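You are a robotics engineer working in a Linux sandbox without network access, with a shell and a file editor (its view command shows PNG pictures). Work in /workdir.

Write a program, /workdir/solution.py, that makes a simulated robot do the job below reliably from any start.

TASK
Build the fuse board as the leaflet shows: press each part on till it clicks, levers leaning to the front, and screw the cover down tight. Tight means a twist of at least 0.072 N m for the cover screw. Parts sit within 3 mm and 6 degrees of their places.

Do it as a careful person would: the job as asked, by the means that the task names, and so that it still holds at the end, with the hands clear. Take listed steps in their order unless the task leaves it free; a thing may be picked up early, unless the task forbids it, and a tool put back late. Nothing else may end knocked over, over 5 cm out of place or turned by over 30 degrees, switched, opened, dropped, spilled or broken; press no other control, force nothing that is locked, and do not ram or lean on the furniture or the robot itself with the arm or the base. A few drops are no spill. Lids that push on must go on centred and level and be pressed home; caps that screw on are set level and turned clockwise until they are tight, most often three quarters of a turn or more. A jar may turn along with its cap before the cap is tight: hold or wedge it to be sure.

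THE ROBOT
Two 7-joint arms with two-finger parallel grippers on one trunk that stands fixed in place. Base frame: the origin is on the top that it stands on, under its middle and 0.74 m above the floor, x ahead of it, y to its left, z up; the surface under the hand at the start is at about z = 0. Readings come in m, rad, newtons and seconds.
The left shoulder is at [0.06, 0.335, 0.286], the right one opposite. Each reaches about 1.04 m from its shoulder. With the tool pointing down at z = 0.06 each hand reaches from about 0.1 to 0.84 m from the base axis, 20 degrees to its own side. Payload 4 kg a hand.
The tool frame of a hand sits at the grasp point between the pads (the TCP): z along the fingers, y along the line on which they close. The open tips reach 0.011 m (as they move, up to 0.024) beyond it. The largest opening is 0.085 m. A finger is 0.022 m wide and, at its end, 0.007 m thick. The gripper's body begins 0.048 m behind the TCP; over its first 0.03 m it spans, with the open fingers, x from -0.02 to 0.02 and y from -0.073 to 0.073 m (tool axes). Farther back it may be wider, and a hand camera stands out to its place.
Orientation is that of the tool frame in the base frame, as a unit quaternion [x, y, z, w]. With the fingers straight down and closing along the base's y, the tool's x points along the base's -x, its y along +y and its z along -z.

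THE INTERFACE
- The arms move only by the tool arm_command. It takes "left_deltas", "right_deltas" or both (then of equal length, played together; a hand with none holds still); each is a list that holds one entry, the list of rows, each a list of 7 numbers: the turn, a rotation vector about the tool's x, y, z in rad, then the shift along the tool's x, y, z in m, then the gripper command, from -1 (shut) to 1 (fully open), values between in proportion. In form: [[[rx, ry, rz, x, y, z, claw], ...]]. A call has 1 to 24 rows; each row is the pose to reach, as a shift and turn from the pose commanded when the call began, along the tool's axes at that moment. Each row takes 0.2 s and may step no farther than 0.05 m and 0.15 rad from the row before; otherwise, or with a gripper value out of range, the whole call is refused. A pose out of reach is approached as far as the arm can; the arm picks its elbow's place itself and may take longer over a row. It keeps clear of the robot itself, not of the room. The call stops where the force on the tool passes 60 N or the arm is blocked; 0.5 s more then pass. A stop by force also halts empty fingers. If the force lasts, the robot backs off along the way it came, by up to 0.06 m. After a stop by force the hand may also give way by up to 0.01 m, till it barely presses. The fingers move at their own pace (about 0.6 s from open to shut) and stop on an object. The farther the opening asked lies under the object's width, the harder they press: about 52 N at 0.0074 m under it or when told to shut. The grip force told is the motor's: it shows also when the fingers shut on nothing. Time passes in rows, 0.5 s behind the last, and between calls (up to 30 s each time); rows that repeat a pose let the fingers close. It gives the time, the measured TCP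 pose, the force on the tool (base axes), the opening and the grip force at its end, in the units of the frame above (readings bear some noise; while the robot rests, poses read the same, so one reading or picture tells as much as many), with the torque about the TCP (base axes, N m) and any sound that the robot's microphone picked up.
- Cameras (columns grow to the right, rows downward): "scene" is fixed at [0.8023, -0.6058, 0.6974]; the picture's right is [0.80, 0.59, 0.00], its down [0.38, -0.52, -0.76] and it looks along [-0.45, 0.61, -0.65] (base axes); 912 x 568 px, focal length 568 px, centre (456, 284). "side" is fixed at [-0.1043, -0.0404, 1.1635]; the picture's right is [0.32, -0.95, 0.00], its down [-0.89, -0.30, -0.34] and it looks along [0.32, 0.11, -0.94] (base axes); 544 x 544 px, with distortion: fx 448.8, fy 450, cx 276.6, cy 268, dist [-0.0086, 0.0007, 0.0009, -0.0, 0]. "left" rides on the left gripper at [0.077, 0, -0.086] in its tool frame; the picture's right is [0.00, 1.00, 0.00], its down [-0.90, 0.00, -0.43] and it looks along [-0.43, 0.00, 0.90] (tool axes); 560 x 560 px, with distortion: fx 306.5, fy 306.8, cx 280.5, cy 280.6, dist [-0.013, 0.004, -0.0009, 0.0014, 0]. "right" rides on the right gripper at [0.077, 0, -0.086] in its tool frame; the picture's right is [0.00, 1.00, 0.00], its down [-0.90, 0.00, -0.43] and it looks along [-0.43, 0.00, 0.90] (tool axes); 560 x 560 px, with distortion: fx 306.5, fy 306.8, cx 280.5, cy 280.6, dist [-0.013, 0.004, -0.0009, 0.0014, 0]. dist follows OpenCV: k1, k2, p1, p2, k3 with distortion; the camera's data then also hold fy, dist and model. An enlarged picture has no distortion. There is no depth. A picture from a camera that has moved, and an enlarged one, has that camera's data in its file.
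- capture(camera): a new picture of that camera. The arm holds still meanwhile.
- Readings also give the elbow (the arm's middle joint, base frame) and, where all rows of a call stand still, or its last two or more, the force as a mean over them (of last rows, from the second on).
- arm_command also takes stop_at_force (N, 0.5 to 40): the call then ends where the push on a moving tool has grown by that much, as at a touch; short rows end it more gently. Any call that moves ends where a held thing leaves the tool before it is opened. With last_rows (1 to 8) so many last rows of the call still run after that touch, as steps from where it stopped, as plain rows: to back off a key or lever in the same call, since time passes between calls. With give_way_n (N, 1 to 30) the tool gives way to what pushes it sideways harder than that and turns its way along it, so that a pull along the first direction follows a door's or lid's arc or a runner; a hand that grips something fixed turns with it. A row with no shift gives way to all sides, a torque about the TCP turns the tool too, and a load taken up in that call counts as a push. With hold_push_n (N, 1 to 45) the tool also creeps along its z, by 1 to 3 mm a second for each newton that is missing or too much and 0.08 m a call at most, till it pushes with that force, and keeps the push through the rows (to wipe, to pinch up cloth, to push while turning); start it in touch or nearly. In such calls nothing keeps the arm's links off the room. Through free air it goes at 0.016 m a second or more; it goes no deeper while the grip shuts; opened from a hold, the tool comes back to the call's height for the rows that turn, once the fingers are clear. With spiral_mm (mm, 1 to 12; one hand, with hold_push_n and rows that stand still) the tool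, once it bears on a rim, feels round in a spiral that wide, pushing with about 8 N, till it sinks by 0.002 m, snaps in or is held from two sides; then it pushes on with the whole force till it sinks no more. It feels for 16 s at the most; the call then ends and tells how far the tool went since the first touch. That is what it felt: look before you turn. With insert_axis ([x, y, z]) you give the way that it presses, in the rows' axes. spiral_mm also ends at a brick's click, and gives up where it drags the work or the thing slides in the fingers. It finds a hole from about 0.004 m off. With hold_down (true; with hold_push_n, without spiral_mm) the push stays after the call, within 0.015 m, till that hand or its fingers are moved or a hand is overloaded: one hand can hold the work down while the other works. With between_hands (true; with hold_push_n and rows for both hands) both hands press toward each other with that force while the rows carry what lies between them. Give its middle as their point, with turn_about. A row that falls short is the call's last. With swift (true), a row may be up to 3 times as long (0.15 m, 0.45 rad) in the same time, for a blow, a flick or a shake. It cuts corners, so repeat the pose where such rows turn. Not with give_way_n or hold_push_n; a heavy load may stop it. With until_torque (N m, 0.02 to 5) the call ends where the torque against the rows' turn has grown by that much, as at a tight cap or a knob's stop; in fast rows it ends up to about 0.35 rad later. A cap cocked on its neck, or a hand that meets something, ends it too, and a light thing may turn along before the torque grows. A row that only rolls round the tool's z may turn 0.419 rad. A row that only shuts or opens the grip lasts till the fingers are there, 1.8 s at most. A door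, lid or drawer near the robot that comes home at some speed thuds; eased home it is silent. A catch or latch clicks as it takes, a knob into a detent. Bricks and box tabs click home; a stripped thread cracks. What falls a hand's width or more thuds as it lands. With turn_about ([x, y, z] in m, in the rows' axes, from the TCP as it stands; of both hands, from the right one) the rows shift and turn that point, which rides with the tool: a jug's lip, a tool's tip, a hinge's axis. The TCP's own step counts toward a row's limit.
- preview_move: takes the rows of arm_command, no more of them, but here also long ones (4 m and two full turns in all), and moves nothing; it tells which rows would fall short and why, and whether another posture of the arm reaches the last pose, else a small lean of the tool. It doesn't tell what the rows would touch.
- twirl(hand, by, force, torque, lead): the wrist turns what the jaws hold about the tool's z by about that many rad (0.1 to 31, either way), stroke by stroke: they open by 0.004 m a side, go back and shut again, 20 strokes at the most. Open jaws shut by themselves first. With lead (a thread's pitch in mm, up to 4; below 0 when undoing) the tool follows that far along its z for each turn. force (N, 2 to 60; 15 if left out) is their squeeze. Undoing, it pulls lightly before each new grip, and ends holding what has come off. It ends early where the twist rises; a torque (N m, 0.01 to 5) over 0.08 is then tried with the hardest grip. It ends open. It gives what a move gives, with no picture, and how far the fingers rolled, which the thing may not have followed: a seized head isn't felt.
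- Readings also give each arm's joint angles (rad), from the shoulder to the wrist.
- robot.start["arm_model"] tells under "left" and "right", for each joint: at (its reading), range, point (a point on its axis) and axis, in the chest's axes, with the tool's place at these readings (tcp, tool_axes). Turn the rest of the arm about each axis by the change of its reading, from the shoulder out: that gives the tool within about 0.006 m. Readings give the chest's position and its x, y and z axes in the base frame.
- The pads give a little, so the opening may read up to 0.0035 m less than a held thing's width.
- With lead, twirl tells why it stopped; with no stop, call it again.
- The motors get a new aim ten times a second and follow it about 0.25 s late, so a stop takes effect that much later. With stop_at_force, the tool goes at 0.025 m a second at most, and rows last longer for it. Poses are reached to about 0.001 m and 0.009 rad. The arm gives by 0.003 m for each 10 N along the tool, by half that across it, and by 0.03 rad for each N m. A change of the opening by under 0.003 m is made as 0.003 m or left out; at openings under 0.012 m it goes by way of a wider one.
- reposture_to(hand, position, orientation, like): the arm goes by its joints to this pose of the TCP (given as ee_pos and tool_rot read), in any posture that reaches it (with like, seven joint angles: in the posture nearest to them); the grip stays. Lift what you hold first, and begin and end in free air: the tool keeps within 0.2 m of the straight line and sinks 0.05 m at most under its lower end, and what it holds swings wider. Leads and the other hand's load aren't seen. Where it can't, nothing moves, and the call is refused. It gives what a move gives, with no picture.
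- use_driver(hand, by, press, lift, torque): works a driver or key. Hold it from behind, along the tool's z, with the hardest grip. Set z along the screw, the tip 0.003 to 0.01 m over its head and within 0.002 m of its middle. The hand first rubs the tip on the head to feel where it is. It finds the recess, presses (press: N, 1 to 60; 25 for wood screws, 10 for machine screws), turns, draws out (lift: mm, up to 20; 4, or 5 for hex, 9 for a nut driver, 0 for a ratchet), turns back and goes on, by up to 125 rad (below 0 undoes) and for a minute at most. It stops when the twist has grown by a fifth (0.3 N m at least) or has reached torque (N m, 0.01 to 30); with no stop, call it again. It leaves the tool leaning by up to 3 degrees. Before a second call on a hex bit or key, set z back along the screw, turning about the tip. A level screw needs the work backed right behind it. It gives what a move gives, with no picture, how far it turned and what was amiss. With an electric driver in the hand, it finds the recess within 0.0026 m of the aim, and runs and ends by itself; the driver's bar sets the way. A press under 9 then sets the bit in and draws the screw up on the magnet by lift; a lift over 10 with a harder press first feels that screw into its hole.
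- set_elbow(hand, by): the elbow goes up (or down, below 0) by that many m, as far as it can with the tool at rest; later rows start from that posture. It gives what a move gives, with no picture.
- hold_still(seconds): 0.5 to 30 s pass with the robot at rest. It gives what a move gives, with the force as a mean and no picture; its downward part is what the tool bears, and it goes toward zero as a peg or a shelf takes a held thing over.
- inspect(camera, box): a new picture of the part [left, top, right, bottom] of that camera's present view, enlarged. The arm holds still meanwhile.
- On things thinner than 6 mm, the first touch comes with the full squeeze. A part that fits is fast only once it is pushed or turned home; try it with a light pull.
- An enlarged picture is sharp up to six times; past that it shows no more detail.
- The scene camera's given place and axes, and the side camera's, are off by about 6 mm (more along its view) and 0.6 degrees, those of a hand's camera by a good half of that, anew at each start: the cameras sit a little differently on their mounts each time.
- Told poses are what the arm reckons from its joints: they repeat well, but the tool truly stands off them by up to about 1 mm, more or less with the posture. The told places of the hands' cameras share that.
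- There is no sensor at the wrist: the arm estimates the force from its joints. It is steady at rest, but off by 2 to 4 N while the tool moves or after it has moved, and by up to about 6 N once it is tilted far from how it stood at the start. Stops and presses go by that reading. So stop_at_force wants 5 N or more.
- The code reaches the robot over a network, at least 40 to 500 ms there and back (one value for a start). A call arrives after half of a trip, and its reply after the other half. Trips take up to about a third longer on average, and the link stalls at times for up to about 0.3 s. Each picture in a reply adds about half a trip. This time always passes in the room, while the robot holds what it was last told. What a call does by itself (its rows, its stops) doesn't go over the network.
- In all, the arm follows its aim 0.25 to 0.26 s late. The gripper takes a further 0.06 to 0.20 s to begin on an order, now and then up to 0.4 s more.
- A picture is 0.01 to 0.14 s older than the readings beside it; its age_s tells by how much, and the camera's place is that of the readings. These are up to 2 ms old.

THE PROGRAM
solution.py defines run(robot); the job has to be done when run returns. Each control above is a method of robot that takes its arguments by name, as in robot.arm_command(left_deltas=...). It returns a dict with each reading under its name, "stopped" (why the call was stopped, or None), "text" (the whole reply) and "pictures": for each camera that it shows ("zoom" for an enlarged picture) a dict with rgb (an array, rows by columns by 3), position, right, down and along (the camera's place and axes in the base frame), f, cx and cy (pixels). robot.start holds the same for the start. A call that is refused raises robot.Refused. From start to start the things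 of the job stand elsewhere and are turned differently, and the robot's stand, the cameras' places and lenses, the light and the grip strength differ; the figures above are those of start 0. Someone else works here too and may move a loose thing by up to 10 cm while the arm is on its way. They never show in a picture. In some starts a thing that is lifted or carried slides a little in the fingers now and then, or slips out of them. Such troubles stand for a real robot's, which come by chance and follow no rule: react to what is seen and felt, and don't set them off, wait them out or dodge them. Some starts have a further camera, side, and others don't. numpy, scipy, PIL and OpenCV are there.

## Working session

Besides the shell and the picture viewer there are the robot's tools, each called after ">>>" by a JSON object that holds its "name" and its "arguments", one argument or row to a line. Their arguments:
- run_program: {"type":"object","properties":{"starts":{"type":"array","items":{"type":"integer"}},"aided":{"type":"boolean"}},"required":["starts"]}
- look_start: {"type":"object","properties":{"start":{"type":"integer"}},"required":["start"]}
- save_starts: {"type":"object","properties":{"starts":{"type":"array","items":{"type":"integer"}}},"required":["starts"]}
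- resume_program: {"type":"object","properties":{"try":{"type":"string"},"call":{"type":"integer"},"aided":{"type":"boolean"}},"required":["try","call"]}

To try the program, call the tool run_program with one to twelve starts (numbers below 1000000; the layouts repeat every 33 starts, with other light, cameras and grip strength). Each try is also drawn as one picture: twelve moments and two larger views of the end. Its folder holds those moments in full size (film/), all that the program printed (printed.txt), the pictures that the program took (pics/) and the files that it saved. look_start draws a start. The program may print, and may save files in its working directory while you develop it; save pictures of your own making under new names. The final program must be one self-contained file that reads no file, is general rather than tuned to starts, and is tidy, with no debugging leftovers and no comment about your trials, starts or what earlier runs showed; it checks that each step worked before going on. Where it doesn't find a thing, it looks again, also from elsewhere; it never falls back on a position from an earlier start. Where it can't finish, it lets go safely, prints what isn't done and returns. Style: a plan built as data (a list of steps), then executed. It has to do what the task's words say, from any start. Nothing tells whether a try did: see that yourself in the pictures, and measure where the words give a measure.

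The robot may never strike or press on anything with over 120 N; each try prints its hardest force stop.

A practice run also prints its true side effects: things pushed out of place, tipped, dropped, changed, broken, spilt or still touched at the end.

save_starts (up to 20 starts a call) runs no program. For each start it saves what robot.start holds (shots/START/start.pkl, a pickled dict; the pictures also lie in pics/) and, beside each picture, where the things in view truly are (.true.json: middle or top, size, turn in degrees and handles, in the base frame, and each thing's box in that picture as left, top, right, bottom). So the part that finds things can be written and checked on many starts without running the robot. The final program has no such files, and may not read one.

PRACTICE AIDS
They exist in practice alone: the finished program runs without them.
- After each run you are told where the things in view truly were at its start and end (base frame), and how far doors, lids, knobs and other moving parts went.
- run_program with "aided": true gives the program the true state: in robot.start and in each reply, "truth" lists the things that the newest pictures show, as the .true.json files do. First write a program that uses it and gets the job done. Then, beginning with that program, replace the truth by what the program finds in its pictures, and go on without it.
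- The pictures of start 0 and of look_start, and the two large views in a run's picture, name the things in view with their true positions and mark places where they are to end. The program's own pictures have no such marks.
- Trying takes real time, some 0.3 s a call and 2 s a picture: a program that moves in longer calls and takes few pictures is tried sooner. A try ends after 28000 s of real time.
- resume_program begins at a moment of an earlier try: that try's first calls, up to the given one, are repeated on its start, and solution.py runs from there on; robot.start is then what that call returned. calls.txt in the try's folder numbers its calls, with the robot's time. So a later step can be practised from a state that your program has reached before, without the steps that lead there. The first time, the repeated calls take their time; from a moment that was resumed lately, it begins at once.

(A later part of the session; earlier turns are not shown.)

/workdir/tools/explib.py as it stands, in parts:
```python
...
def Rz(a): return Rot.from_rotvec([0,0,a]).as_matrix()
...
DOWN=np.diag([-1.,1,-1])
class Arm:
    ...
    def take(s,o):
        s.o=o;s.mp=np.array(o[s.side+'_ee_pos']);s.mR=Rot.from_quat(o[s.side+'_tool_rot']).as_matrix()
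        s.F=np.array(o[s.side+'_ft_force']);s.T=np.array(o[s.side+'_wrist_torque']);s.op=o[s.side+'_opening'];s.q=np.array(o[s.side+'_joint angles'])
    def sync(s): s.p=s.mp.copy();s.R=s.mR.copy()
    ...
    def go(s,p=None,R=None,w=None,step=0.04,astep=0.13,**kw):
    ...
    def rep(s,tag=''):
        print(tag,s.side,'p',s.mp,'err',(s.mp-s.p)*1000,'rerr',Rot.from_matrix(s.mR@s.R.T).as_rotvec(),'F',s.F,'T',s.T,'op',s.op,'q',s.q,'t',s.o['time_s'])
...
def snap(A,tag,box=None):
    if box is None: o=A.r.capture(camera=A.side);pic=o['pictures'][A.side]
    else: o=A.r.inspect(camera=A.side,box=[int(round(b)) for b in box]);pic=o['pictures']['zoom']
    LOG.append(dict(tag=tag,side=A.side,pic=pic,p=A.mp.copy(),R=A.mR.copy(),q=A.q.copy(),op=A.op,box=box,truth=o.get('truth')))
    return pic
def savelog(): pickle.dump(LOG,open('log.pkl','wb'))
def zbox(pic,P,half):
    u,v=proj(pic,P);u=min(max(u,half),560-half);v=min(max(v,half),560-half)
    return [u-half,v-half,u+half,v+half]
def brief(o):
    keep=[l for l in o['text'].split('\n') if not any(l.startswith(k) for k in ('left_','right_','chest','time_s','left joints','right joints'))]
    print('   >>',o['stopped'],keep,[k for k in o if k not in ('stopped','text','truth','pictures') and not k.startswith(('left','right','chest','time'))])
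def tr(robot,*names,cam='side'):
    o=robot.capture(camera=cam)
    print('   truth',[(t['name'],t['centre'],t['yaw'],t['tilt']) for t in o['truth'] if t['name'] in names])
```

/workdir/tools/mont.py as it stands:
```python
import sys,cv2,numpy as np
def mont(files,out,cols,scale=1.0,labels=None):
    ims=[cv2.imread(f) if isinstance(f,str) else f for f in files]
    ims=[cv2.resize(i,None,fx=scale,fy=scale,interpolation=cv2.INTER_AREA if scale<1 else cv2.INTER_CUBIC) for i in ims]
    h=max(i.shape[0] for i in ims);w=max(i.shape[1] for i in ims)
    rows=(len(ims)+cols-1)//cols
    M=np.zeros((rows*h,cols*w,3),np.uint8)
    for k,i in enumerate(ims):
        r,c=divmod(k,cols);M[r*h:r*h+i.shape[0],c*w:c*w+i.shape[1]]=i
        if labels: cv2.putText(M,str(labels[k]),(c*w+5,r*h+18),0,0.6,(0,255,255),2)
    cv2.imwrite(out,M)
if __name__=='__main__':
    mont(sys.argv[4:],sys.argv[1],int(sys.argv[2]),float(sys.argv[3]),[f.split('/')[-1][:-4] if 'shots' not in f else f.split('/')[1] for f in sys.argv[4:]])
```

View /workdir/start0/pics/000_scene.png

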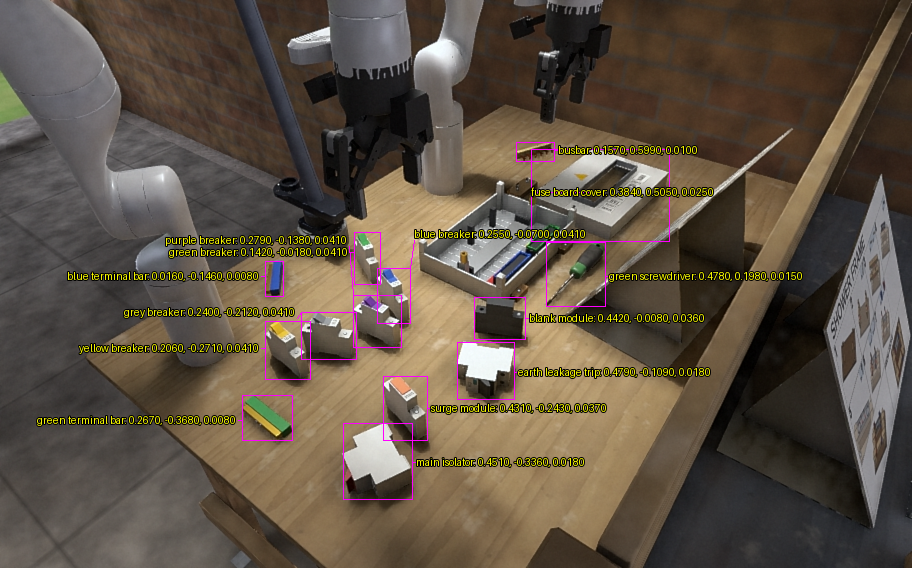

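View /workdir/start0/pics/000_side.png

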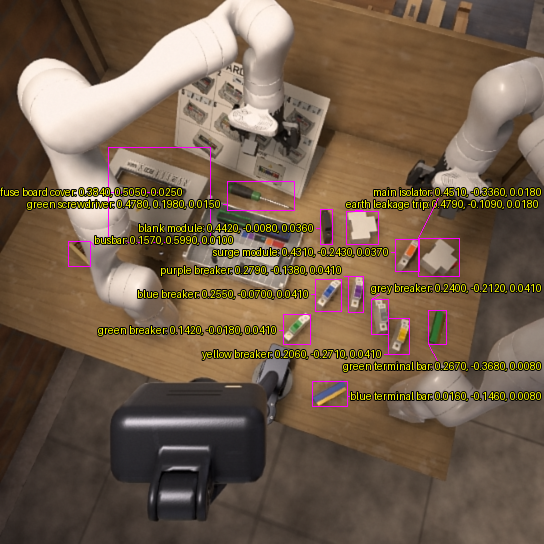

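```bash
cd /workdir; python -c "
import pickle
for r in ('003','004','005','006'):
    import os
    p=f'runs/{r}_start0/log.pkl'
    if os.path.exists(p):
        L=pickle.load(open(p,'rb'));print(r,[(i,l['tag']) for i,l in enumerate(L)])
    print(os.listdir(f'runs/{r}_start0'))
"; ls runs/003_start0/pics runs/004_start0/pics | head -80; ls pics; ls -R pics | head -30
```

```text
['film', 'calls.txt', 'solution.py', 'printed.txt', 'pics', 'film.png']
['film', 'calls.txt', 'solution.py', 'printed.txt', 'pics', 'film.png']
005 [(0, 'box0'), (1, 'box0z'), (2, 'box0z'), (3, 'box0z'), (4, 'box0z'), (5, 'box2'), (6, 'box2z'), (7, 'box2z'), (8, 'box2z'), (9, 'box2z'), (10, 'box3'), (11, 'box3z'), (12, 'box3z'), (13, 'box3z'), (14, 'box3z'), (15, 'box4'), (16, 'box4z'), (17, 'box4z'), (18, 'box4z'), (19, 'box4z'), (20, 'cov0'), (21, 'cov0z'), (22, 'cov0z'), (23, 'cov0z'), (24, 'cov0z'), (25, 'cov2'), (26, 'cov2z'), (27, 'scr0'), (28, 'scr0z'), (29, 'scr1'), (30, 'scr1z'), (31, 'bus0'), (32, 'bus0z'), (33, 'bus1'), (34, 'bus1z'), (35, 'pur0'), (36, 'pur0z'), (37, 'pur1'), (38, 'pur1z'), (39, 'pur2'), (40, 'pur2z'), (41, 'rcd0'), (42, 'rcd0z'), (43, 'rcd2'), (44, 'rcd2z'), (45, 'rcd3'), (46, 'rcd3z'), (47, 'iso0'), (48, 'iso0z'), (49, 'iso1'), (50, 'iso1z'), (51, 'sur0'), (52, 'sur0z'), (53, 'sur1'), (54, 'sur1z'), (55, 'bla0'), (56, 'bla0z'), (57, 'bla1'), (58, 'bla1z'), (59, 'gre0'), (60, 'gre0z'), (61, 'gre1'), (62, 'gre1z'), (63, 'gre2'), (64, 'gre2z')]
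['film', 'calls.txt', 'solution.py', 'printed.txt', 'pics', 'log.pkl', 'film.png']
006 [(0, 'purpleheld'), (1, 'purpleover'), (2, 'purplein'), (3, 'blueheld'), (4, 'blueover'), (5, 'bluein'), (6, 'greyheld'), (7, 'greyover'), (8, 'greyin')]
['film', 'calls.txt', 'solution.py', 'printed.txt', 'pics', 'log.pkl', 'film.png']
runs/003_start0/pics:
000_left.json
000_left.png
000_right.json
000_right.png
000_scene.json
000_scene.png
000_side.json
000_side.png
002_left.json
002_left.png
003_zoom.json
003_zoom.png
004_zoom.json
004_zoom.png
005_zoom.json
005_zoom.png
006_zoom.json
006_zoom.png

runs/004_start0/pics:
000_left.json
000_left.png
000_right.json
000_right.png
000_scene.json
000_scene.png
000_side.json
000_side.png
002_left.json
002_left.png
003_zoom.json
003_zoom.png
004_zoom.json
004_zoom.png
005_zoom.json
005_zoom.png
006_zoom.json
006_zoom.png
007_zoom.json
007_zoom.png
008_zoom.json
008_zoom.png
009_zoom.json
009_zoom.png
011_zoom.json
011_zoom.png
012_zoom.json
012_zoom.png
013_zoom.json
013_zoom.png
pics:
```

```bash
cd /workdir; python tools/mont.py tmp/a.png 4 0.8 runs/004_start0/pics/00[2-9]*.png runs/004_start0/pics/01*.png
```

```text
(no output)
```

View /workdir/tmp/a.png

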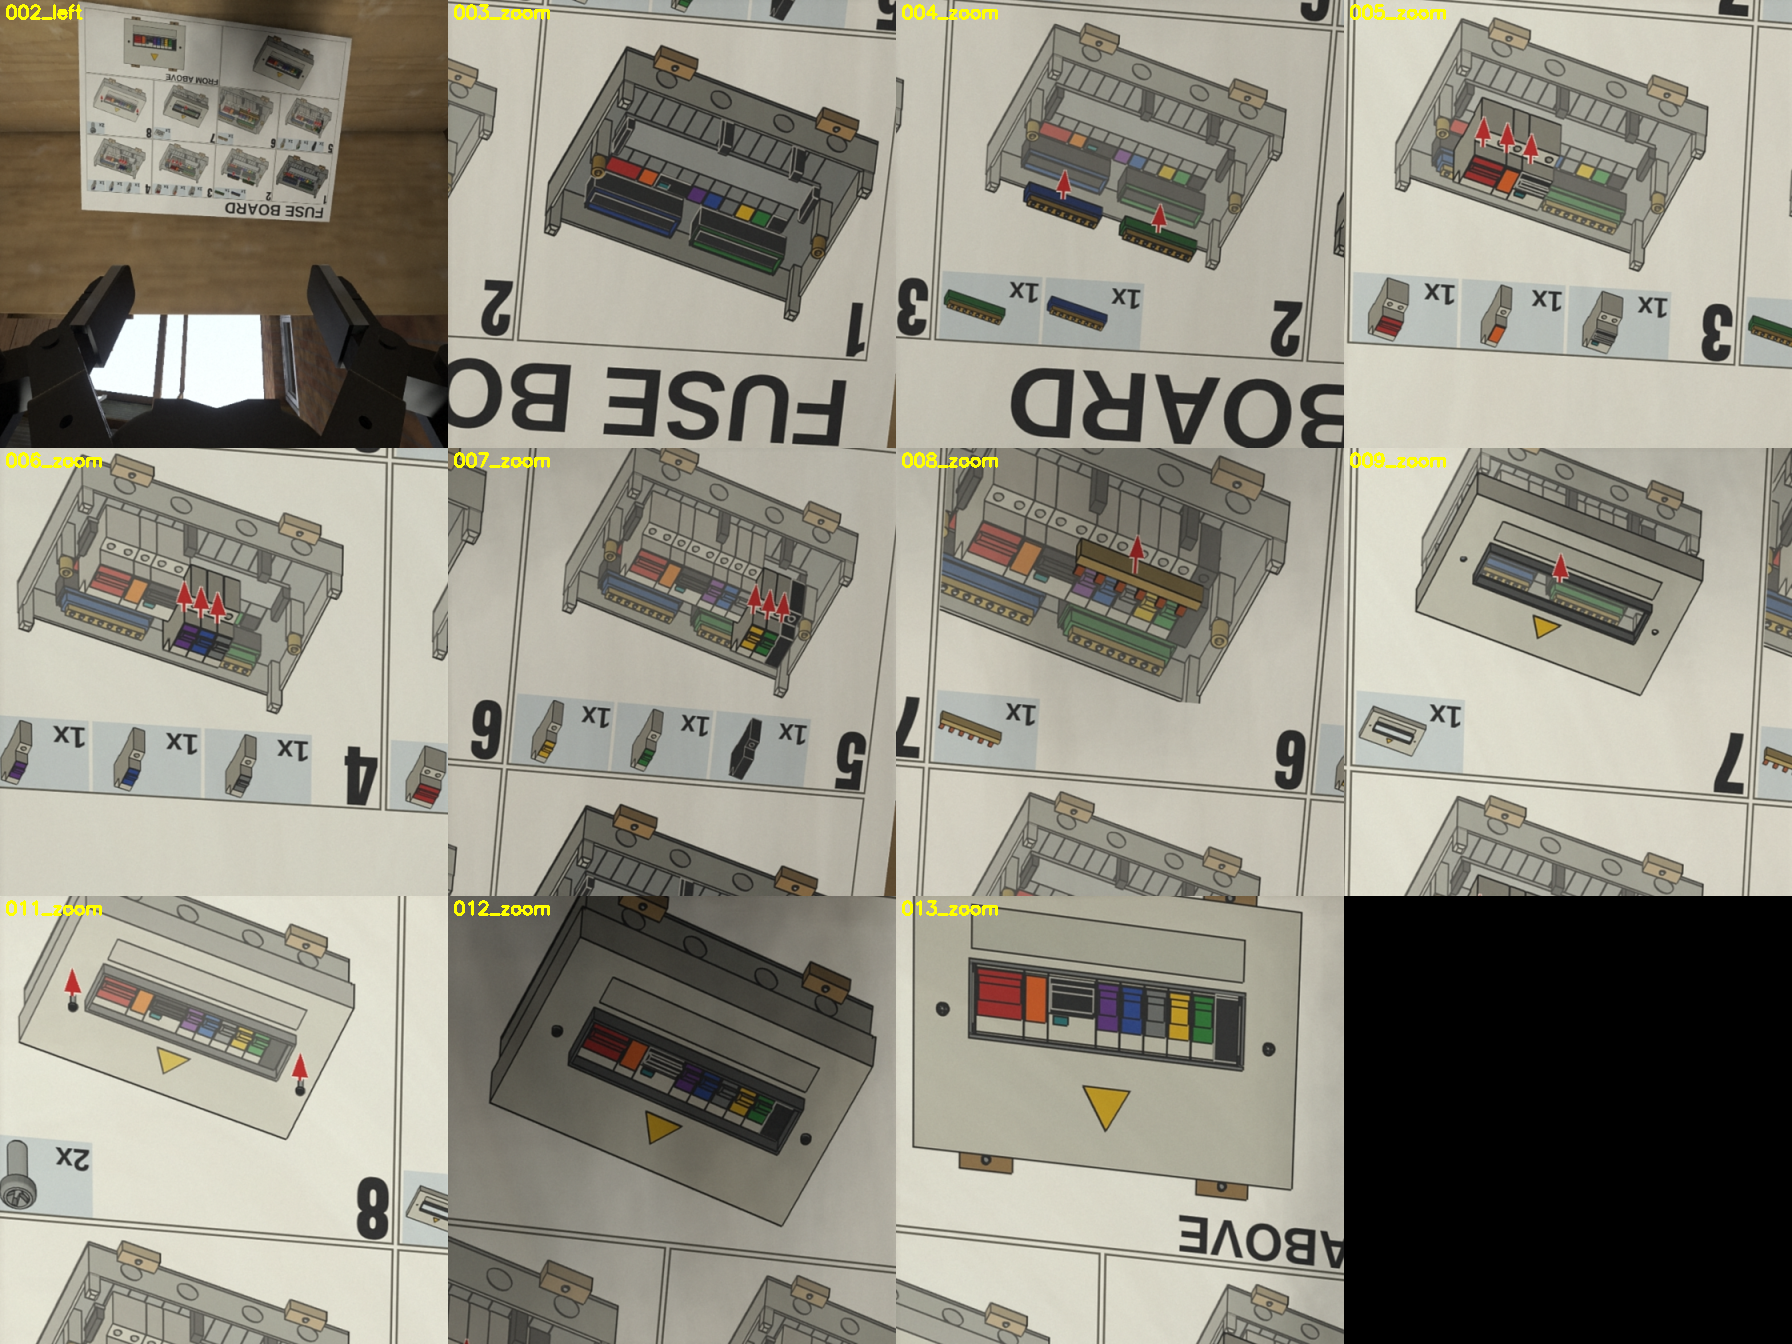

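```bash
cd /workdir; python tmp/mcov.py 1 | tail -1; python tmp/mmod.py 1 | tail -1; python - <<'E'
import json,glob,collections,pickle,numpy as np
names=collections.Counter()
for s in range(40):
    seen=set()
    for f in glob.glob(f'shots/{s}/pics/*.true.json'):
        d=json.load(open(f))
        T=d if isinstance(d,list) else d.get('things',d)
        for t in T: seen.add(t['name'])
    names.update(seen)
print(names)
print(open('shots/0/pics/000_side.true.json').read()[:1500])
for s in range(0,33,2):
    o=pickle.load(open(f'shots/{s}/start.pkl','rb'));print(s,o['left_joint angles'],o['right_joint angles'])
print(o.keys());print(o['arm_model'])
E
```

```text
l0=3.12(±0.4) l1=-0.03(±0.3) l2=2.73(±0.4) l3=0.09(±0.7) l4=-1.99(±0.8) l5=3.14(±0.8) W=144.86 D=99.90 h=34.65 rh=47.92 wy=-10.06 wl=101.67 ww=24.87 rl=103.77 rw=27.88 hx=122.63 hr=3.04 t0=42.39 t1=73.04 tw=17.71 la=-40.11 lb=-73.86 ll=99.42 sx=53.66 sa=-14.87(±1.0) sb=-4.99(±1.0) sh=17.81 tz0=7.66 tz1=7.78 te=14.36(±1.0) thw=3.46 py=11.16(±1.0) pr=2.19 kl=39.45 kw=17.76 kh=14.21 ks=21.74 hd=3.79 h0=20.57(±0.3) h1=24.58 hs=2.54 covx=384.36(±0.4) covy=506.71(±0.4) cova=87.28 busx=157.63(±0.9) busy=599.74(±0.6) busa=-113.53 scrx=227.32(±0.5) scry=419.36(±0.5) scra=-90.24
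r0=1.64(±0.4) r1=2.01(±0.7) r2=7.63(±1.6) r3=-6.37(±0.9) r4=-0.73(±1.9) r5=4.47(±1.1) w1=8.82 w2=17.72 hl=40.97 sh=50.02(±0.3) nl=22.51 nh=72.02(±0.5) rz=5.97 rw=17.83 rc=2.62 cz=3.00 cx=1.24 cy=1.07 lw=2.02 la=-12.12 lb=0.95 lc=-17.00 ld=-11.92 lh=81.92(±0.5) pa=-21.60 pb=11.05 pw=0.91 hy=-30.95 hr=3.89 sy=31.85 sr=3.14 oa=-20.69 ob=10.88 oh=74.23(±0.5) ow=1.11 bl=43.89(±0.4) bw=7.94 bh=15.93 bc=1.18(±0.5) bcz=1.14 al=40.78(±0.3) aw=4.60 ah=24.38 purx=279.32(±0.4) pury=-138.84(±0.4) pura=-84.29 surx=430.74(±0.4) sury=-243.67(±0.4) sura=-104.44 blax=441.66(±0.4) blay=-9.13(±0.4) blaa=-65.31 rcdx=479.41(±0.4) rcdy=-109.88(±0.4) rcda=114.32 isox=450.92(±0.4) isoy=-336.96(±0.4) isoa=65.54 grex=266.55(±0.4) grey=-369.36(±0.4) grea=-1.84
Counter({'blue breaker': 40, 'earth leakage trip': 40, 'fuse board cover': 40, 'blank module': 40, 'green breaker': 40, 'surge module': 40, 'grey breaker': 40, 'yellow breaker': 40, 'purple breaker': 40, 'main isolator': 40, 'green terminal bar': 40, 'busbar': 40, 'blue terminal bar': 40, 'leaflet': 30, 'green screwdriver': 25, 'cover screw': 25})
{"time_s": 0.0, "things": [{"name": "fuse board cover", "centre": [0.384, 0.505, 0.025], "size": [0.289, 0.199, 0.05], "yaw": 88.0, "tilt": 0, "foot_top_z": [0.0, 0.05], "box": [108, 147, 210, 242]}, {"name": "blank module", "centre": [0.442, -0.008, 0.036], "size": [0.018, 0.082, 0.072], "yaw": -65.0, "tilt": 0, "foot_top_z": [0.0, 0.072], "box": [320, 209, 332, 244]}, {"name": "green breaker", "centre": [0.142, -0.018, 0.041], "size": [0.018, 0.082, 0.082], "yaw": -115.0, "tilt": 0, "foot_top_z": [0.0, 0.082], "box": [283, 314, 310, 344]}, {"name": "yellow breaker", "centre": [0.206, -0.271, 0.041], "size": [0.018, 0.082, 0.082], "yaw": -95.0, "tilt": 0, "foot_top_z": [0.0, 0.082], "box": [388, 318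, 409, 354]}, {"name": "grey breaker", "centre": [0.24, -0.212, 0.041], "size": [0.018, 0.082, 0.082], "yaw": -66.0, "tilt": 0, "foot_top_z": [0.0, 0.082], "box": [371, 299, 388, 334]}, {"name": "blue breaker", "centre": [0.255, -0.07, 0.041], "size": [0.018, 0.082, 0.082], "yaw": -110.0, "tilt": 0, "foot_top_z": [0.0, 0.082], "box": [315, 279, 341, 311]}, {"name": "purple breaker", "centre": [0.279, -0.138, 0.041], "size": [0.018, 0.082, 0.082], "yaw": -84.0, "tilt": 0, "foot_top_z": [0.0, 0.082], "box": [348, 276, 363, 312]}, {"name": "earth leakage trip", "centre": [0.479, -0.109, 0.018], "size": [0.036, 0.082, 0.082], "yaw": -103.0, "tilt": 90, "foot_top_z": [0.0, 0.036], "box": [346, 211, 378, 244]}, {"name": "surge module", "centre": [0.431, -0.243, 0.037], "size": [0.018, 0
0 [-0.059, 0.295, -0.674, 1.442, 0.187, 1.468, 2.534] [-0.607, 0.346, -1.297, 1.496, 0.333, 1.548, 2.461]
2 [0.805, 0.634, 0.066, 0.744, -0.038, 1.766, 2.382] [-0.485, 0.417, 0.363, 1.269, -0.145, 1.482, -2.309]
4 [-0.391, 0.358, -0.724, 1.6, 0.246, 1.276, 2.768] [0.005, 0.384, -0.689, 1.503, 0.246, 1.344, 2.428]
6 [0.6, 0.459, -0.075, 1.04, 0.033, 1.644, 2.475] [2.091, -0.749, 1.361, 1.763, 0.731, 1.567, 2.337]
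8 [0.213, 0.623, -0.538, 1.091, 0.304, 1.499, 2.454] [0.794, 0.398, 1.381, 1.567, -0.391, 1.499, -2.541]
10 [-0.302, 0.539, -0.923, 1.47, 0.433, 1.346, 2.492] [-0.028, 0.36, -0.724, 1.428, 0.237, 1.442, 2.447]
12 [0.026, 0.211, -0.436, 1.538, 0.091, 1.412, 2.672] [0.051, 0.393, -0.627, 1.548, 0.239, 1.278, 2.429]
14 [-0.016, 0.251, -0.543, 1.506, 0.131, 1.421, 2.608] [-0.187, 0.318, -0.798, 1.578, 0.23, 1.344, 2.505]
16 [-0.279, 0.372, -0.991, 1.517, 0.314, 1.421, 2.414] [-0.126, 0.286, -0.702, 1.545, 0.187, 1.381, 2.55]
18 [0.169, 0.305, 0.545, 1.401, -0.155, 1.478, -2.773] [0.66, 0.298, -0.115, 1.499, 0.033, 1.346, 2.365]
20 [0.185, 0.628, -0.552, 1.171, 0.316, 1.422, 2.443] [-0.836, 0.618, -1.534, 1.566, 0.618, 1.553, 2.44]
22 [0.454, 0.201, -0.272, 1.47, 0.054, 1.477, 2.416] [0.709, 0.546, 1.164, 1.522, -0.506, 1.407, -2.655]
24 [0.515, 0.419, 0.937, 1.388, -0.335, 1.501, -2.737] [-0.002, 0.375, -0.714, 1.431, 0.244, 1.428, 2.429]
26 [-0.403, 0.403, -0.822, 1.546, 0.302, 1.323, 2.69] [0.187, 0.138, -0.487, 1.525, 0.065, 1.492, 2.466]
28 [2.337, -0.86, 1.41, 1.702, 0.848, 1.609, 2.173] [0.131, 0.387, -0.574, 1.414, 0.209, 1.401, 2.435]
30 [0.103, 0.234, 0.501, 1.571, -0.113, 1.367, -2.733] [0.74, 0.346, -0.054, 1.484, 0.019, 1.316, 2.344]
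32 [0.648, 0.6, -0.241, 0.817, 0.138, 1.737, 2.318] [-0.009, 0.211, 0.648, 1.504, -0.127, 1.47, -2.484]
dict_keys(['stopped', 'text', 'time_s', 'left_ee_pos', 'left_tool_rot', 'left_ft_force', 'left_wrist_torque', 'left_opening', 'left_gripper_force', 'left_joint angles', 'left_elbow', 'right_ee_pos', 'right_tool_rot', 'right_ft_force', 'right_wrist_torque', 'right_opening', 'right_gripper_force', 'right_joint angles', 'right_elbow', 'chest position', 'chest axes', 'pictures', 'arm_model'])
{'left': {'at': [0.64682, 0.60057, -0.23998, 0.81699, 0.13718, 1.73608, 2.31815], 'range': [[-3.05433, 3.05433], [-2.19911, 2.19911], [-3.05433, 3.05433], [0.03491, 2.53073], [-3.05433, 3.05433], [-2.04204, 2.04204], [-3.05433, 3.05433]], 'point': [[0.06, 0.33, -0.1283], [0.0632, 0.3343, 0.0], [0.1619, 0.2677, 0.1736], [0.2521, 0.1919, 0.348], [0.3871, 0.0369, 0.3832], [0.458, -0.0399, 0.4006], [0.4579, -0.0399, 0.2332]], 'axis': [[0.0, 0.0, -1.0], [0.6027, 0.798, 0.0], [0.4509, -0.3406, 0.8251], [0.7419, 0.6569, -0.1344], [0.6704, -0.7236, 0.1645], [0.7335, 0.6797, 0.0005], [0.0003, 0.0003, -1.0]], 'slides': [False, False, False, False, False, False, False], 'tcp': [0.4579, -0.0399, 0.0911], 'tool_axes': [[-1.0, 0.0, -0.0003], [0.0, 1.0, 0.0003], [0.0003, 0.0003, -1.0]]}, 'right': {'at': [-0.00803, 0.21118, 0.64804, 1.50482, -0.12741, 1.46904, -2.48308], 'range': [[-3.05433, 3.05433], [-2.19911, 2.19911], [-3.05433, 3.05433], [0.03491, 2.53073], [-3.05433, 3.05433], [-2.04204, 2.04204], [-3.05433, 3.05433]], 'point': [[0.06, -0.33, -0.1283], [0.06, -0.3354, 0.0], [0.104, -0.3421, 0.2057], [0.1519, -0.3374, 0.4106], [0.3197, -0.4592, 0.3885], [0.4032, -0.5236, 0.3776], [0.4031, -0.5234, 0.2102]], 'axis': [[0.0, 0.0, 1.0], [0.0081, 1.0, 0.0], [-0.2097, 0.0017, -0.9778], [0.5967, 0.7924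, -0.1266], [-0.7867, 0.6087, 0.1024], [0.6119, 0.7909, -0.0002], [0.0008, -0.0004, 1.0]], 'slides': [False, False, False, False, False, False, False], 'tcp': [0.403, -0.5233, 0.0681], 'tool_axes': [[-1.0, 0.0001, 0.0008], [0.0001, 1.0, 0.0004], [-0.0008, 0.0004, -1.0]]}}
```

```bash
cd /workdir; cat > tmp/e2.py <<'E'
def pv(A,p,R):
    d=Rot.from_matrix(A.R.T@R).as_rotvec()
    o=A.r.preview_move(**{A.side+'_deltas':[[[float(x) for x in list(d)+list(A.R.T@(np.array(p)-A.p))+[A.g]]]]})
    print('preview',{k:v for k,v in o.items() if k not in('truth',)})
def run(robot):
    A=Arm(robot,'left');rad=math.radians
    RB=Rz(rad(-90.4));B=np.array([0.31505,0.18545,0])
    box=lambda x,y,z:B+RB@np.array([x,y,z])*0.001
    c=np.array([0.3840,0.5058,0]);RC=Rz(rad(87.6));p=c+RC@[0,-0.010,0.058]
    pv(A,p+[0,0,0.15],RC@DOWN);pv(A,p+[0,0,0.15],Rz(rad(-92.4))@DOWN);pv(A,[1.0,0.5,0.1],A.R);pv(A,[0.1,0.3,0.1],A.R);pv(A,[0.4,-0.2,0.37],A.R)
    R=Rz(rad(-92.4))@DOWN
    A.go(p+[0,0,0.15],R,0.075);A.rep('pre');brief(A.o);print(A.o['text'])
    A.go(p);A.rep('at');snap(A,'covat')
    brief(A.go(w=0));A.rep('grip')
    A.go(p+[0,0,0.12]);A.rep('lift');snap(A,'covheld')
    A.go(p+[-0.02,-0.1,0.13],Rz(rad(-180))@DOWN);A.rep('mid')
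    R2=Rz(rad(-90.4-180))@DOWN
    A.go(box(0,-10,58+41+60),R2);A.rep('over');snap(A,'covover');A.go(A.p)
    A.go(box(0,-10,58+41+12));A.rep('over');snap(A,'covover2')
    for k in range(7):
        o=A.go(A.p-[0,0,0.003]);A.rep('down');brief(o)
        if o['stopped'] or A.F[2]>15:break
    snap(A,'covin');A.go(w=0.075);A.go(A.p+[0,0,0.12]);tr(robot,'fuse board cover',cam='left')
    S=np.array([0.2268,0.4186,0]);RS=Rz(rad(-90.3))
    for k,sx in ((1,-123),(-1,123)):
        s=S+RS@[k*0.022,0,0]
        R=Rz(rad(180))@DOWN
        A.go(s+[0,0,0.16],R,0.03);A.rep('pre');A.go(s+[0,0,0.062]);pic=snap(A,'scrpre');snap(A,'scrprez',zbox(pic,s+[0,0,0.025],50))
        A.go(s+[0,0,0.024+0.018]);A.rep('at')
        brief(A.go(w=0));A.rep('grip')
        A.go(A.p+[0,0,0.12]);A.rep('lift');pic=snap(A,'scrheld');snap(A,'scrheldz',zbox(pic,A.p-[0,0,0.025],50))
        A.go(box(sx,0,77+42));A.go(A.p);A.rep('over');snap(A,'scroverz',zbox(snap(A,'scrover'),A.p-[0,0,0.035],50))
        for j in range(8):
            o=A.go(A.p-[0,0,0.002]);A.rep('down');brief(o)
            if o['stopped'] or A.F[2]>5:break
        snap(A,'scrinz',zbox(snap(A,'scrin'),A.p-[0,0,0.035],50))
        for j in range(4):
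            o=robot.twirl(hand='left',by=31,force=20,torque=0.1,lead=0.8);A.take(o);A.sync();brief(o);A.rep('twirl')
            snap(A,'scrtw',zbox(snap(A,'scrtw0'),A.p-[0,0,0.025],50))
            if o['stopped']: break
        A.g=0.03/0.085*2-1
        A.go(A.p+[0,0,0.10]);tr(robot,'cover screw',cam='left')
    savelog()
E
cat tools/explib.py tmp/e2.py > solution.py
```

```text
(no output)
```

>>> {"name": "run_program", "arguments": {
  "starts": [0],
  "aided": true
}}

```text
start 0: the program ran to its end; ended at 87 s after 84 calls; force stops 0; side effects: none; picture: runs/007_start0/film.png
truly, at the start (base frame, m): fuse board cover middle [0.384, 0.505, 0.025], turned 88.0 degrees; blank module middle [0.442, -0.008, 0.036], turned -65.0 degrees; green breaker middle [0.142, -0.018, 0.041], turned -115.0 degrees; yellow breaker middle [0.206, -0.271, 0.041], turned -95.0 degrees; grey breaker middle [0.24, -0.212, 0.041], turned -66.0 degrees; blue breaker middle [0.255, -0.07, 0.041], turned -110.0 degrees; purple breaker middle [0.279, -0.138, 0.041], turned -84.0 degrees; earth leakage trip middle [0.479, -0.109, 0.018], turned -103.0 degrees; surge module middle [0.431, -0.243, 0.037], turned -104.0 degrees; main isolator middle [0.451, -0.336, 0.018], turned -152.0 degrees; busbar middle [0.157, 0.599, 0.01], turned -113.0 degrees; green terminal bar middle [0.267, -0.368, 0.008], turned -2.0 degrees; blue terminal bar middle [0.016, -0.146, 0.008], turned -44.0 degrees; cover screw middle [0.225, 0.442, 0.016], turned -90.0 degrees; cover screw middle [0.225, 0.398, 0.016], turned -90.0 degrees; green screwdriver middle [0.478, 0.198, 0.015], turned -91.0 degrees
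truly, at the end (base frame, m): fuse board cover middle [0.384, 0.505, 0.025], turned 88.0 degrees; blank module middle [0.442, -0.008, 0.036], turned -65.0 degrees; green breaker middle [0.142, -0.018, 0.041], turned -115.0 degrees; yellow breaker middle [0.206, -0.271, 0.041], turned -95.0 degrees; grey breaker middle [0.24, -0.212, 0.041], turned -66.0 degrees; blue breaker middle [0.255, -0.07, 0.041], turned -110.0 degrees; purple breaker middle [0.279, -0.138, 0.041], turned -84.0 degrees; earth leakage trip middle [0.479, -0.109, 0.018], turned -103.0 degrees; surge module middle [0.431, -0.243, 0.037], turned -104.0 degrees; main isolator middle [0.451, -0.336, 0.018], turned -152.0 degrees; busbar middle [0.157, 0.599, 0.01], turned -113.0 degrees; green terminal bar middle [0.267, -0.368, 0.008], turned -2.0 degrees; blue terminal bar middle [0.016, -0.146, 0.008], turned -44.0 degrees; green screwdriver middle [0.478, 0.198, 0.015], turned -91.0 degrees; leaflet middle [0.661, 0.29, 0.133], turned -92.0 degrees
3  0.932 -0.796] t 65.7
lift left p [0.2296 0.4414 0.2119] err [ 2.6848  0.8003 49.9   ] rerr [0.002 0.004 0.004] F [-1.5  0.4 -0.1] T [-0.08 -0.15  0.2 ] op 0.0 q [-1.876  0.716 -2.016  2.29   0.665  1.285 -0.482] t 67.1
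over left p [0.3172 0.0637 0.1686] err [ 3.0087  1.247  49.6   ] rerr [-0.006  0.008  0.004] F [-0.3 -0.1  0.2] T [0.06 0.01 0.13] op 0.0 q [ 0.079  0.527 -1.012  1.941  0.531  0.97  -1.344] t 72.2
down left p [0.3169 0.0634 0.1666] err [ 2.7087  0.947  49.6   ] rerr [-0.006  0.008  0.004] F [-1.7 -0.9  0.9] T [ 0.11 -0.24  0.11] op 0.0 q [ 0.082  0.531 -1.007  1.944  0.534  0.965 -1.347] t 73.9
   >> None [] []
down left p [0.3168 0.0633 0.1648] err [ 2.6087  0.847  49.8   ] rerr [-0.006  0.008  0.004] F [-0.6 -0.7  1.1] T [ 0.11 -0.16  0.23] op 0.0 q [ 0.086  0.534 -1.004  1.946  0.538  0.96  -1.351] t 74.9
   >> None [] []
down left p [0.3169 0.0633 0.1626] err [ 2.7087  0.847  49.6   ] rerr [-0.006  0.008  0.004] F [0.7 0.6 2. ] T [-0.01  0.2   0.1 ] op 0.0 q [ 0.087  0.538 -1.     1.95   0.541  0.955 -1.354] t 75.9
   >> None [] []
down left p [0.3171 0.0632 0.1607] err [ 2.9087  0.747  49.7   ] rerr [-0.008  0.008  0.004] F [-0.7  0.   1.5] T [ 0.08 -0.03  0.07] op 0.0 q [ 0.091  0.539 -0.995  1.953  0.546  0.948 -1.358] t 76.9
   >> None [] []
down left p [0.3166 0.064  0.1591] err [ 2.4087  1.547  50.1   ] rerr [-0.006  0.008  0.004] F [-0.3  0.3  1.4] T [-0.03  0.    0.01] op 0.0 q [ 0.093  0.541 -0.993  1.958  0.548  0.942 -1.36 ] t 77.8
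   >> None [] []
down left p [0.3169 0.0641 0.1566] err [ 2.7087  1.647  49.6   ] rerr [-0.006  0.008  0.002] F [-0.6  0.4  1.4] T [ 0.05 -0.07  0.04] op 0.0 q [ 0.096  0.545 -0.988  1.96   0.553  0.937 -1.361] t 78.8
   >> None [] []
down left p [0.3169 0.0641 0.1546] err [ 2.7087  1.647  49.6   ] rerr [-0.006  0.008  0.002] F [ 0.2 -0.7  1.5] T [0.2  0.05 0.08] op 0.0 q [ 0.099  0.548 -0.983  1.963  0.557  0.932 -1.365] t 79.8
   >> None [] []
down left p [0.3167 0.0641 0.1527] err [ 2.5087  1.647  49.7   ] rerr [-0.006  0.008  0.002] F [-0.1 -0.4  1.3] T [0.08 0.02 0.19] op 0.0 q [ 0.103  0.55  -0.979  1.967  0.56   0.927 -1.368] t 80.7
   >> None [] []
   >> the jaws are shut, and hold nothing ['fingers rolled: 0.0', 'strokes: 0', 'stopped: the jaws are shut, and hold nothing'] ['fingers rolled', 'strokes']
twirl left p [0.3168 0.064  0.1529] err [0. 0. 0.] rerr [0. 0. 0.] F [-0.1 -0.4  1.3] T [ 0.11 -0.01  0.19] op 0.0 q [ 0.103  0.55  -0.979  1.967  0.56   0.927 -1.368] t 83.9
   truth []
```

```bash
cd /workdir; head -c 9000 runs/007_start0/printed.txt
```

```text
preview {'stopped': None, 'text': 'every row is in reach', 'every row is in reach': '', 'pictures': {}}
preview {'stopped': None, 'text': 'left hand would fall short: row 1 (row 1: joint 6, 7 at its end (1 is at the shoulder); short by 0.121 m and 0.524 rad; another posture of the arm reaches the last pose)', 'left hand would fall short': 'row 1 (row 1: joint 6, 7 at its end (1 is at the shoulder); short by 0.121 m and 0.524 rad; another posture of the arm reaches the last pose)', 'pictures': {}}
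preview {'stopped': None, 'text': 'left hand would fall short: row 1 (row 1: joint 7 at its end (1 is at the shoulder); short by 0.306 m and 0.0 rad; no clear posture reaches the last pose from here)', 'left hand would fall short': 'row 1 (row 1: joint 7 at its end (1 is at the shoulder); short by 0.306 m and 0.0 rad; no clear posture reaches the last pose from here)', 'pictures': {}}
preview {'stopped': None, 'text': 'left hand would fall short: row 1 (row 1: joint 4 at its end (1 is at the shoulder); short by 0.12 m and 0.0 rad; no clear posture reaches the last pose from here)', 'left hand would fall short': 'row 1 (row 1: joint 4 at its end (1 is at the shoulder); short by 0.12 m and 0.0 rad; no clear posture reaches the last pose from here)', 'pictures': {}}
preview {'stopped': None, 'text': 'left hand would fall short: row 1 (row 1: the arm would meet the other arm; short by 0.086 m and 0.0 rad; no clear posture reaches the last pose from here; it does with the tool turned by [-0.524, 0.0, 0.0] rad about the base axes)', 'left hand would fall short': 'row 1 (row 1: the arm would meet the other arm; short by 0.086 m and 0.0 rad; no clear posture reaches the last pose from here; it does with the tool turned by [-0.524, 0.0, 0.0] rad about the base axes)', 'pictures': {}}
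pre left p [0.4047 0.3938 0.2529] err [  10.7088 -111.5812   44.9   ] rerr [ 0.0014 -0.0015  0.5188] F [ 0.1 -0.8  0.3] T [0.21 0.07 0.16] op 0.0752 q [-0.885  1.274 -2.192  1.843  1.066  2.049  3.058] t 5.3
   >> None ['left hand out of reach, approached as far as the arm can: row 9 (row 9: joint 6, 7 at its end (1 is at the shoulder); short by 0.005 m and 0.017 rad)'] []
time_s: 5.3
left_ee_pos: [0.4047, 0.3938, 0.2529]
left_tool_rot: [0.52, 0.854, 0.001, 0.0]
left_ft_force: [0.1, -0.8, 0.3]
left_wrist_torque: [0.21, 0.07, 0.16]
left_opening: 0.0752
left_gripper_force: 0.0
left_joint angles: [-0.885, 1.274, -2.192, 1.843, 1.066, 2.049, 3.058]
left_elbow: [0.302, 0.6499, 0.4141]
left hand out of reach, approached as far as the arm can: row 9 (row 9: joint 6, 7 at its end (1 is at the shoulder); short by 0.005 m and 0.017 rad)
right_ee_pos: [0.4074, -0.2133, 0.3694]
right_tool_rot: [0.0, 1.0, 0.0, 0.0]
right_ft_force: [1.2, -1.2, -1.1]
right_wrist_torque: [0.18, 0.23, -0.02]
right_opening: 0.0851
right_gripper_force: 0.1
right_joint angles: [-0.607, 0.347, -1.297, 1.496, 0.333, 1.548, 2.461]
right_elbow: [0.167, -0.4161, 0.6837]
left joints allow a turn about the tool's z of: [0.0, -6.283]
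chest position: [-0.0, -0.0001, 0.2857]
chest axes: [[1.0, 0.0, 0.0], [0.0, 1.0, 0.0], [0.0, 0.0, 1.0]]
at left p [0.4064 0.3943 0.1041] err [  12.4088 -111.0812   46.1   ] rerr [ 0.0014 -0.0015  0.5171] F [-0.3  0.2  1.1] T [0.   0.06 0.11] op 0.0752 q [-0.942  1.471 -1.904  2.086  1.316  1.81   3.049] t 7.6
   >> None [] []
grip left p [0.4061 0.3942 0.1032] err [  12.1088 -111.1812   45.2   ] rerr [ 0.0014 -0.0015  0.5188] F [-0.4 -0.1  1.1] T [0.02 0.   0.19] op 0.0 q [-0.942  1.473 -1.904  2.086  1.318  1.81   3.047] t 9.6
lift left p [0.406  0.3936 0.2236] err [  12.0088 -111.7812   45.6   ] rerr [ 0.0014 -0.0015  0.5171] F [ 0.4  0.2 -0.8] T [-0.11  0.08  0.08] op 0.0 q [-0.901  1.311 -2.14   1.901  1.103  1.993  3.06 ] t 11.1
mid left p [0.4057 0.3878 0.2237] err [ 31.7088 -17.5812  35.7   ] rerr [ 0.     -0.0024  1.9894] F [0.2 0.8 0.4] T [-0.07  0.1   0.12] op 0.0 q [-0.857  1.349 -2.185  1.904  1.115  2.049  3.063] t 12.5
over left p [0.4064 0.3869 0.2235] err [101.3498 201.3802  64.5   ] rerr [ 0.0118  0.0078 -2.7243] F [-1.2  1.5 -0.3] T [-0.12 -0.21  0.15] op 0.0 q [-0.852  1.346 -2.185  1.911  1.119  2.047  3.065] t 13.4
over left p [0.4056 0.3871 0.1745] err [100.5498 201.5802  63.5   ] rerr [ 0.0118  0.0078 -2.7243] F [ 0.3 -1.3  1.2] T [0.2  0.05 0.12] op 0.0 q [-0.871  1.421 -2.105  1.998  1.196  1.983  3.058] t 15.9
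down left p [0.4062 0.3869 0.1719] err [101.1498 201.3802  63.9   ] rerr [ 0.0118  0.0078 -2.7243] F [0.5 0.4 1.8] T [-0.15  0.06  0.17] op 0.0 q [-0.871  1.426 -2.101  2.004  1.201  1.981  3.056] t 17.4
   >> None [] []
down left p [0.4064 0.3873 0.1694] err [101.3498 201.7802  64.4   ] rerr [ 0.0118  0.0078 -2.7243] F [0.3 0.  2. ] T [0.   0.05 0.12] op 0.0 q [-0.873  1.431 -2.098  2.005  1.206  1.979  3.056] t 18.3
   >> None [] []
down left p [0.4065 0.3874 0.1658] err [101.4498 201.8802  63.8   ] rerr [ 0.0118  0.0078 -2.7243] F [0.1 0.  2.5] T [-0.02  0.02  0.31] op 0.0 q [-0.873  1.438 -2.093  2.011  1.213  1.976  3.056] t 19.3
   >> None [] []
down left p [0.4065 0.3872 0.1627] err [101.4498 201.6802  63.7   ] rerr [ 0.0118  0.0078 -2.7243] F [-0.6 -1.2  1.4] T [ 0.17 -0.1   0.1 ] op 0.0 q [-0.873  1.443 -2.087  2.016  1.218  1.972  3.056] t 20.3
   >> None [] []
down left p [0.4066 0.3873 0.1595] err [101.5498 201.7802  63.5   ] rerr [ 0.0118  0.0078 -2.7243] F [-0.7 -0.8  1.2] T [ 0.1  -0.04  0.14] op 0.0 q [-0.88   1.438 -2.07   2.021  1.222  1.955  3.063] t 21.2
   >> None [] []
down left p [0.4064 0.3871 0.1569] err [101.3498 201.5802  63.9   ] rerr [ 0.0118  0.0078 -2.7243] F [ 0.  -0.3  0.4] T [-0.04  0.12  0.06] op 0.0 q [-0.881  1.442 -2.066  2.025  1.227  1.951  3.061] t 22.2
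   >> None [] []
down left p [0.4066 0.3871 0.1537] err [101.5498 201.5802  63.7   ] rerr [ 0.0118  0.0078 -2.7243] F [0.1 0.4 2.4] T [-0.08  0.07  0.13] op 0.0 q [-0.881  1.449 -2.061  2.03   1.234  1.948  3.061] t 23.1
   >> None [] []
   truth [('fuse board cover', [0.384, 0.505, 0.025], 88.0, 0)]
pre left p [0.5642 0.2257 0.1846] err [ 337.5152 -170.9003   24.6   ] rerr [ 0.0083  0.0083 -2.7162] F [-1.  -0.7  0.1] T [ 0.08 -0.15  0.15] op 0.0299 q [-0.414  1.114 -1.536  1.422  1.121  1.609  1.707] t 30.2
at left p [0.5647 0.2266 0.0663] err [ 338.0152 -170.0003   24.3   ] rerr [ 0.0111 -0.     -2.7205] F [-0.6 -0.8  2.1] T [-0.03  0.02  0.09] op 0.0299 q [-0.424  1.279 -1.426  1.562  1.285  1.433  1.621] t 33.4
   >> None [] []
grip left p [0.5648 0.2267 0.0662] err [ 338.1152 -169.9003   24.2   ] rerr [ 0.0111 -0.     -2.7185] F [-0.3 -0.5  1.2] T [-0.03 -0.02  0.08] op 0.0 q [-0.424  1.279 -1.426  1.562  1.285  1.433  1.621] t 34.7
lift left p [0.5641 0.2258 0.1854] err [ 337.4152 -170.8003   23.4   ] rerr [ 0.0111 -0.     -2.7185] F [ 0.2 -0.9  0.4] T [ 0.02 -0.03  0.13] op 0.0 q [-0.419  1.117 -1.548  1.429  1.127  1.611  1.705] t 36.9
over left p [0.447  0.2688 0.1421] err [131.0913 -39.647   23.1   ] rerr [ 0.0139  0.0028 -2.7185] F [ 0.4  0.  -0.3] T [0.09 0.04 0.06] op 0.0 q [-0.653  1.1   -1.616  1.92   1.122  1.456  1.468] t 41.0
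down left p [0.447  0.2687 0.1396] err [131.0913 -39.747   22.6   ] rerr [ 0.0139  0.0028 -2.7185] F [ 0.2 -1.   1.3] T [ 0.21 -0.03  0.11] op 0.0 q [-0.653  1.103 -1.613  1.922  1.126  1.45   1.466] t 42.8
   >> None [] []
down left p [0.4468 0.2686 0.1376] err [130.8913 -39.847   22.6   ] rerr [ 0.0139  0.0028 -2.7185] F [-0.2 -0.6  2. ] T [ 0.15 -0.04  0.12] op 0.0 q [-0.651  1.107 -1.609  1.925  1.131  1.447  1.463] t 43.8
   >> None [] []
down left p [0.4471 0.2688 0.1354] err [131.1913 -39.647   22.4   ] rerr [ 0.0139  0.0028 -2.7185] F [-0.1 -1.1  1.9] T [0.22 0.15 0.12] op 0.0 q [-0.651  1.108 -1.606  1.927  1.134  1.443  1.461] t 44.7
   >> None [] []
down left p [0.4467 0.2688 0.1336] err [130.7913 -39.647   22.6   ] rerr [ 0.0139  0.0028 -2.7185] F [ 0.1 -0.4  1.9] T [0.09 0.06 0.18] op 0.0 q [-0.649  1.11  -1.602  1.93   1.138  1.44   1.459] t 45.7
   >> None [] []
down left p [0.4465 0.2698 0.1323] err [130.5913 -38.647   23.3   ] rerr [ 0.0139  0.0028 -2.7185] F [-0.4 -1.3  2. ] T [ 0.15 -0.11  0.13] op 0.0 q [-0.653  1.112 -1.6    1.934  1.141  1.438  1.459] t 46.7
   >> None [] []
down left p [0.447  0.2693 0.1298] err [131.0913 -39.147   22.8   ] rerr [ 0.0139  0.0028 -2.7185] F [ 0.6 -0.9  1.8] T [0.08 0.09 0.18] op 0.0 q [-0.649  1.115 -1.595  1.936  1.147  1.435  1.457] t 47.6
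   >> None [] []
down left p [0.4469 0.2693 0.1277] err [130.9913 -39.147   22.7   ] rerr [ 0.0139  0.0028 -2.7185] F [ 1.1 -0.1  2.3] T [-0.13  0.12  0.18] op 0.0 q [-0.649  1.119 -1.59   1.937  1.15   1.431  1.454] t 48.6
   >> None [] []
down left p [0.4473 0.2696 0.1262] err [131.3913 -38.847   23.2   ] rerr [ 0.0139  0.0028 -2.7185] F [0.2 0.  1.5] T [ 0.03 -0.04  0.2 ] op 0.0 q [-0.649  1.121 -1.588  1.939  1.152  1.428  1.454] t 49.6
   >> None [] []
   >> the jaws are shut, and hold nothing ['fingers rolled: 0.0', 'strokes: 0', 'stopped: the jaws are shut, and hold nothing'] ['fingers rolled', 'strokes']
twirl left p [0.
```

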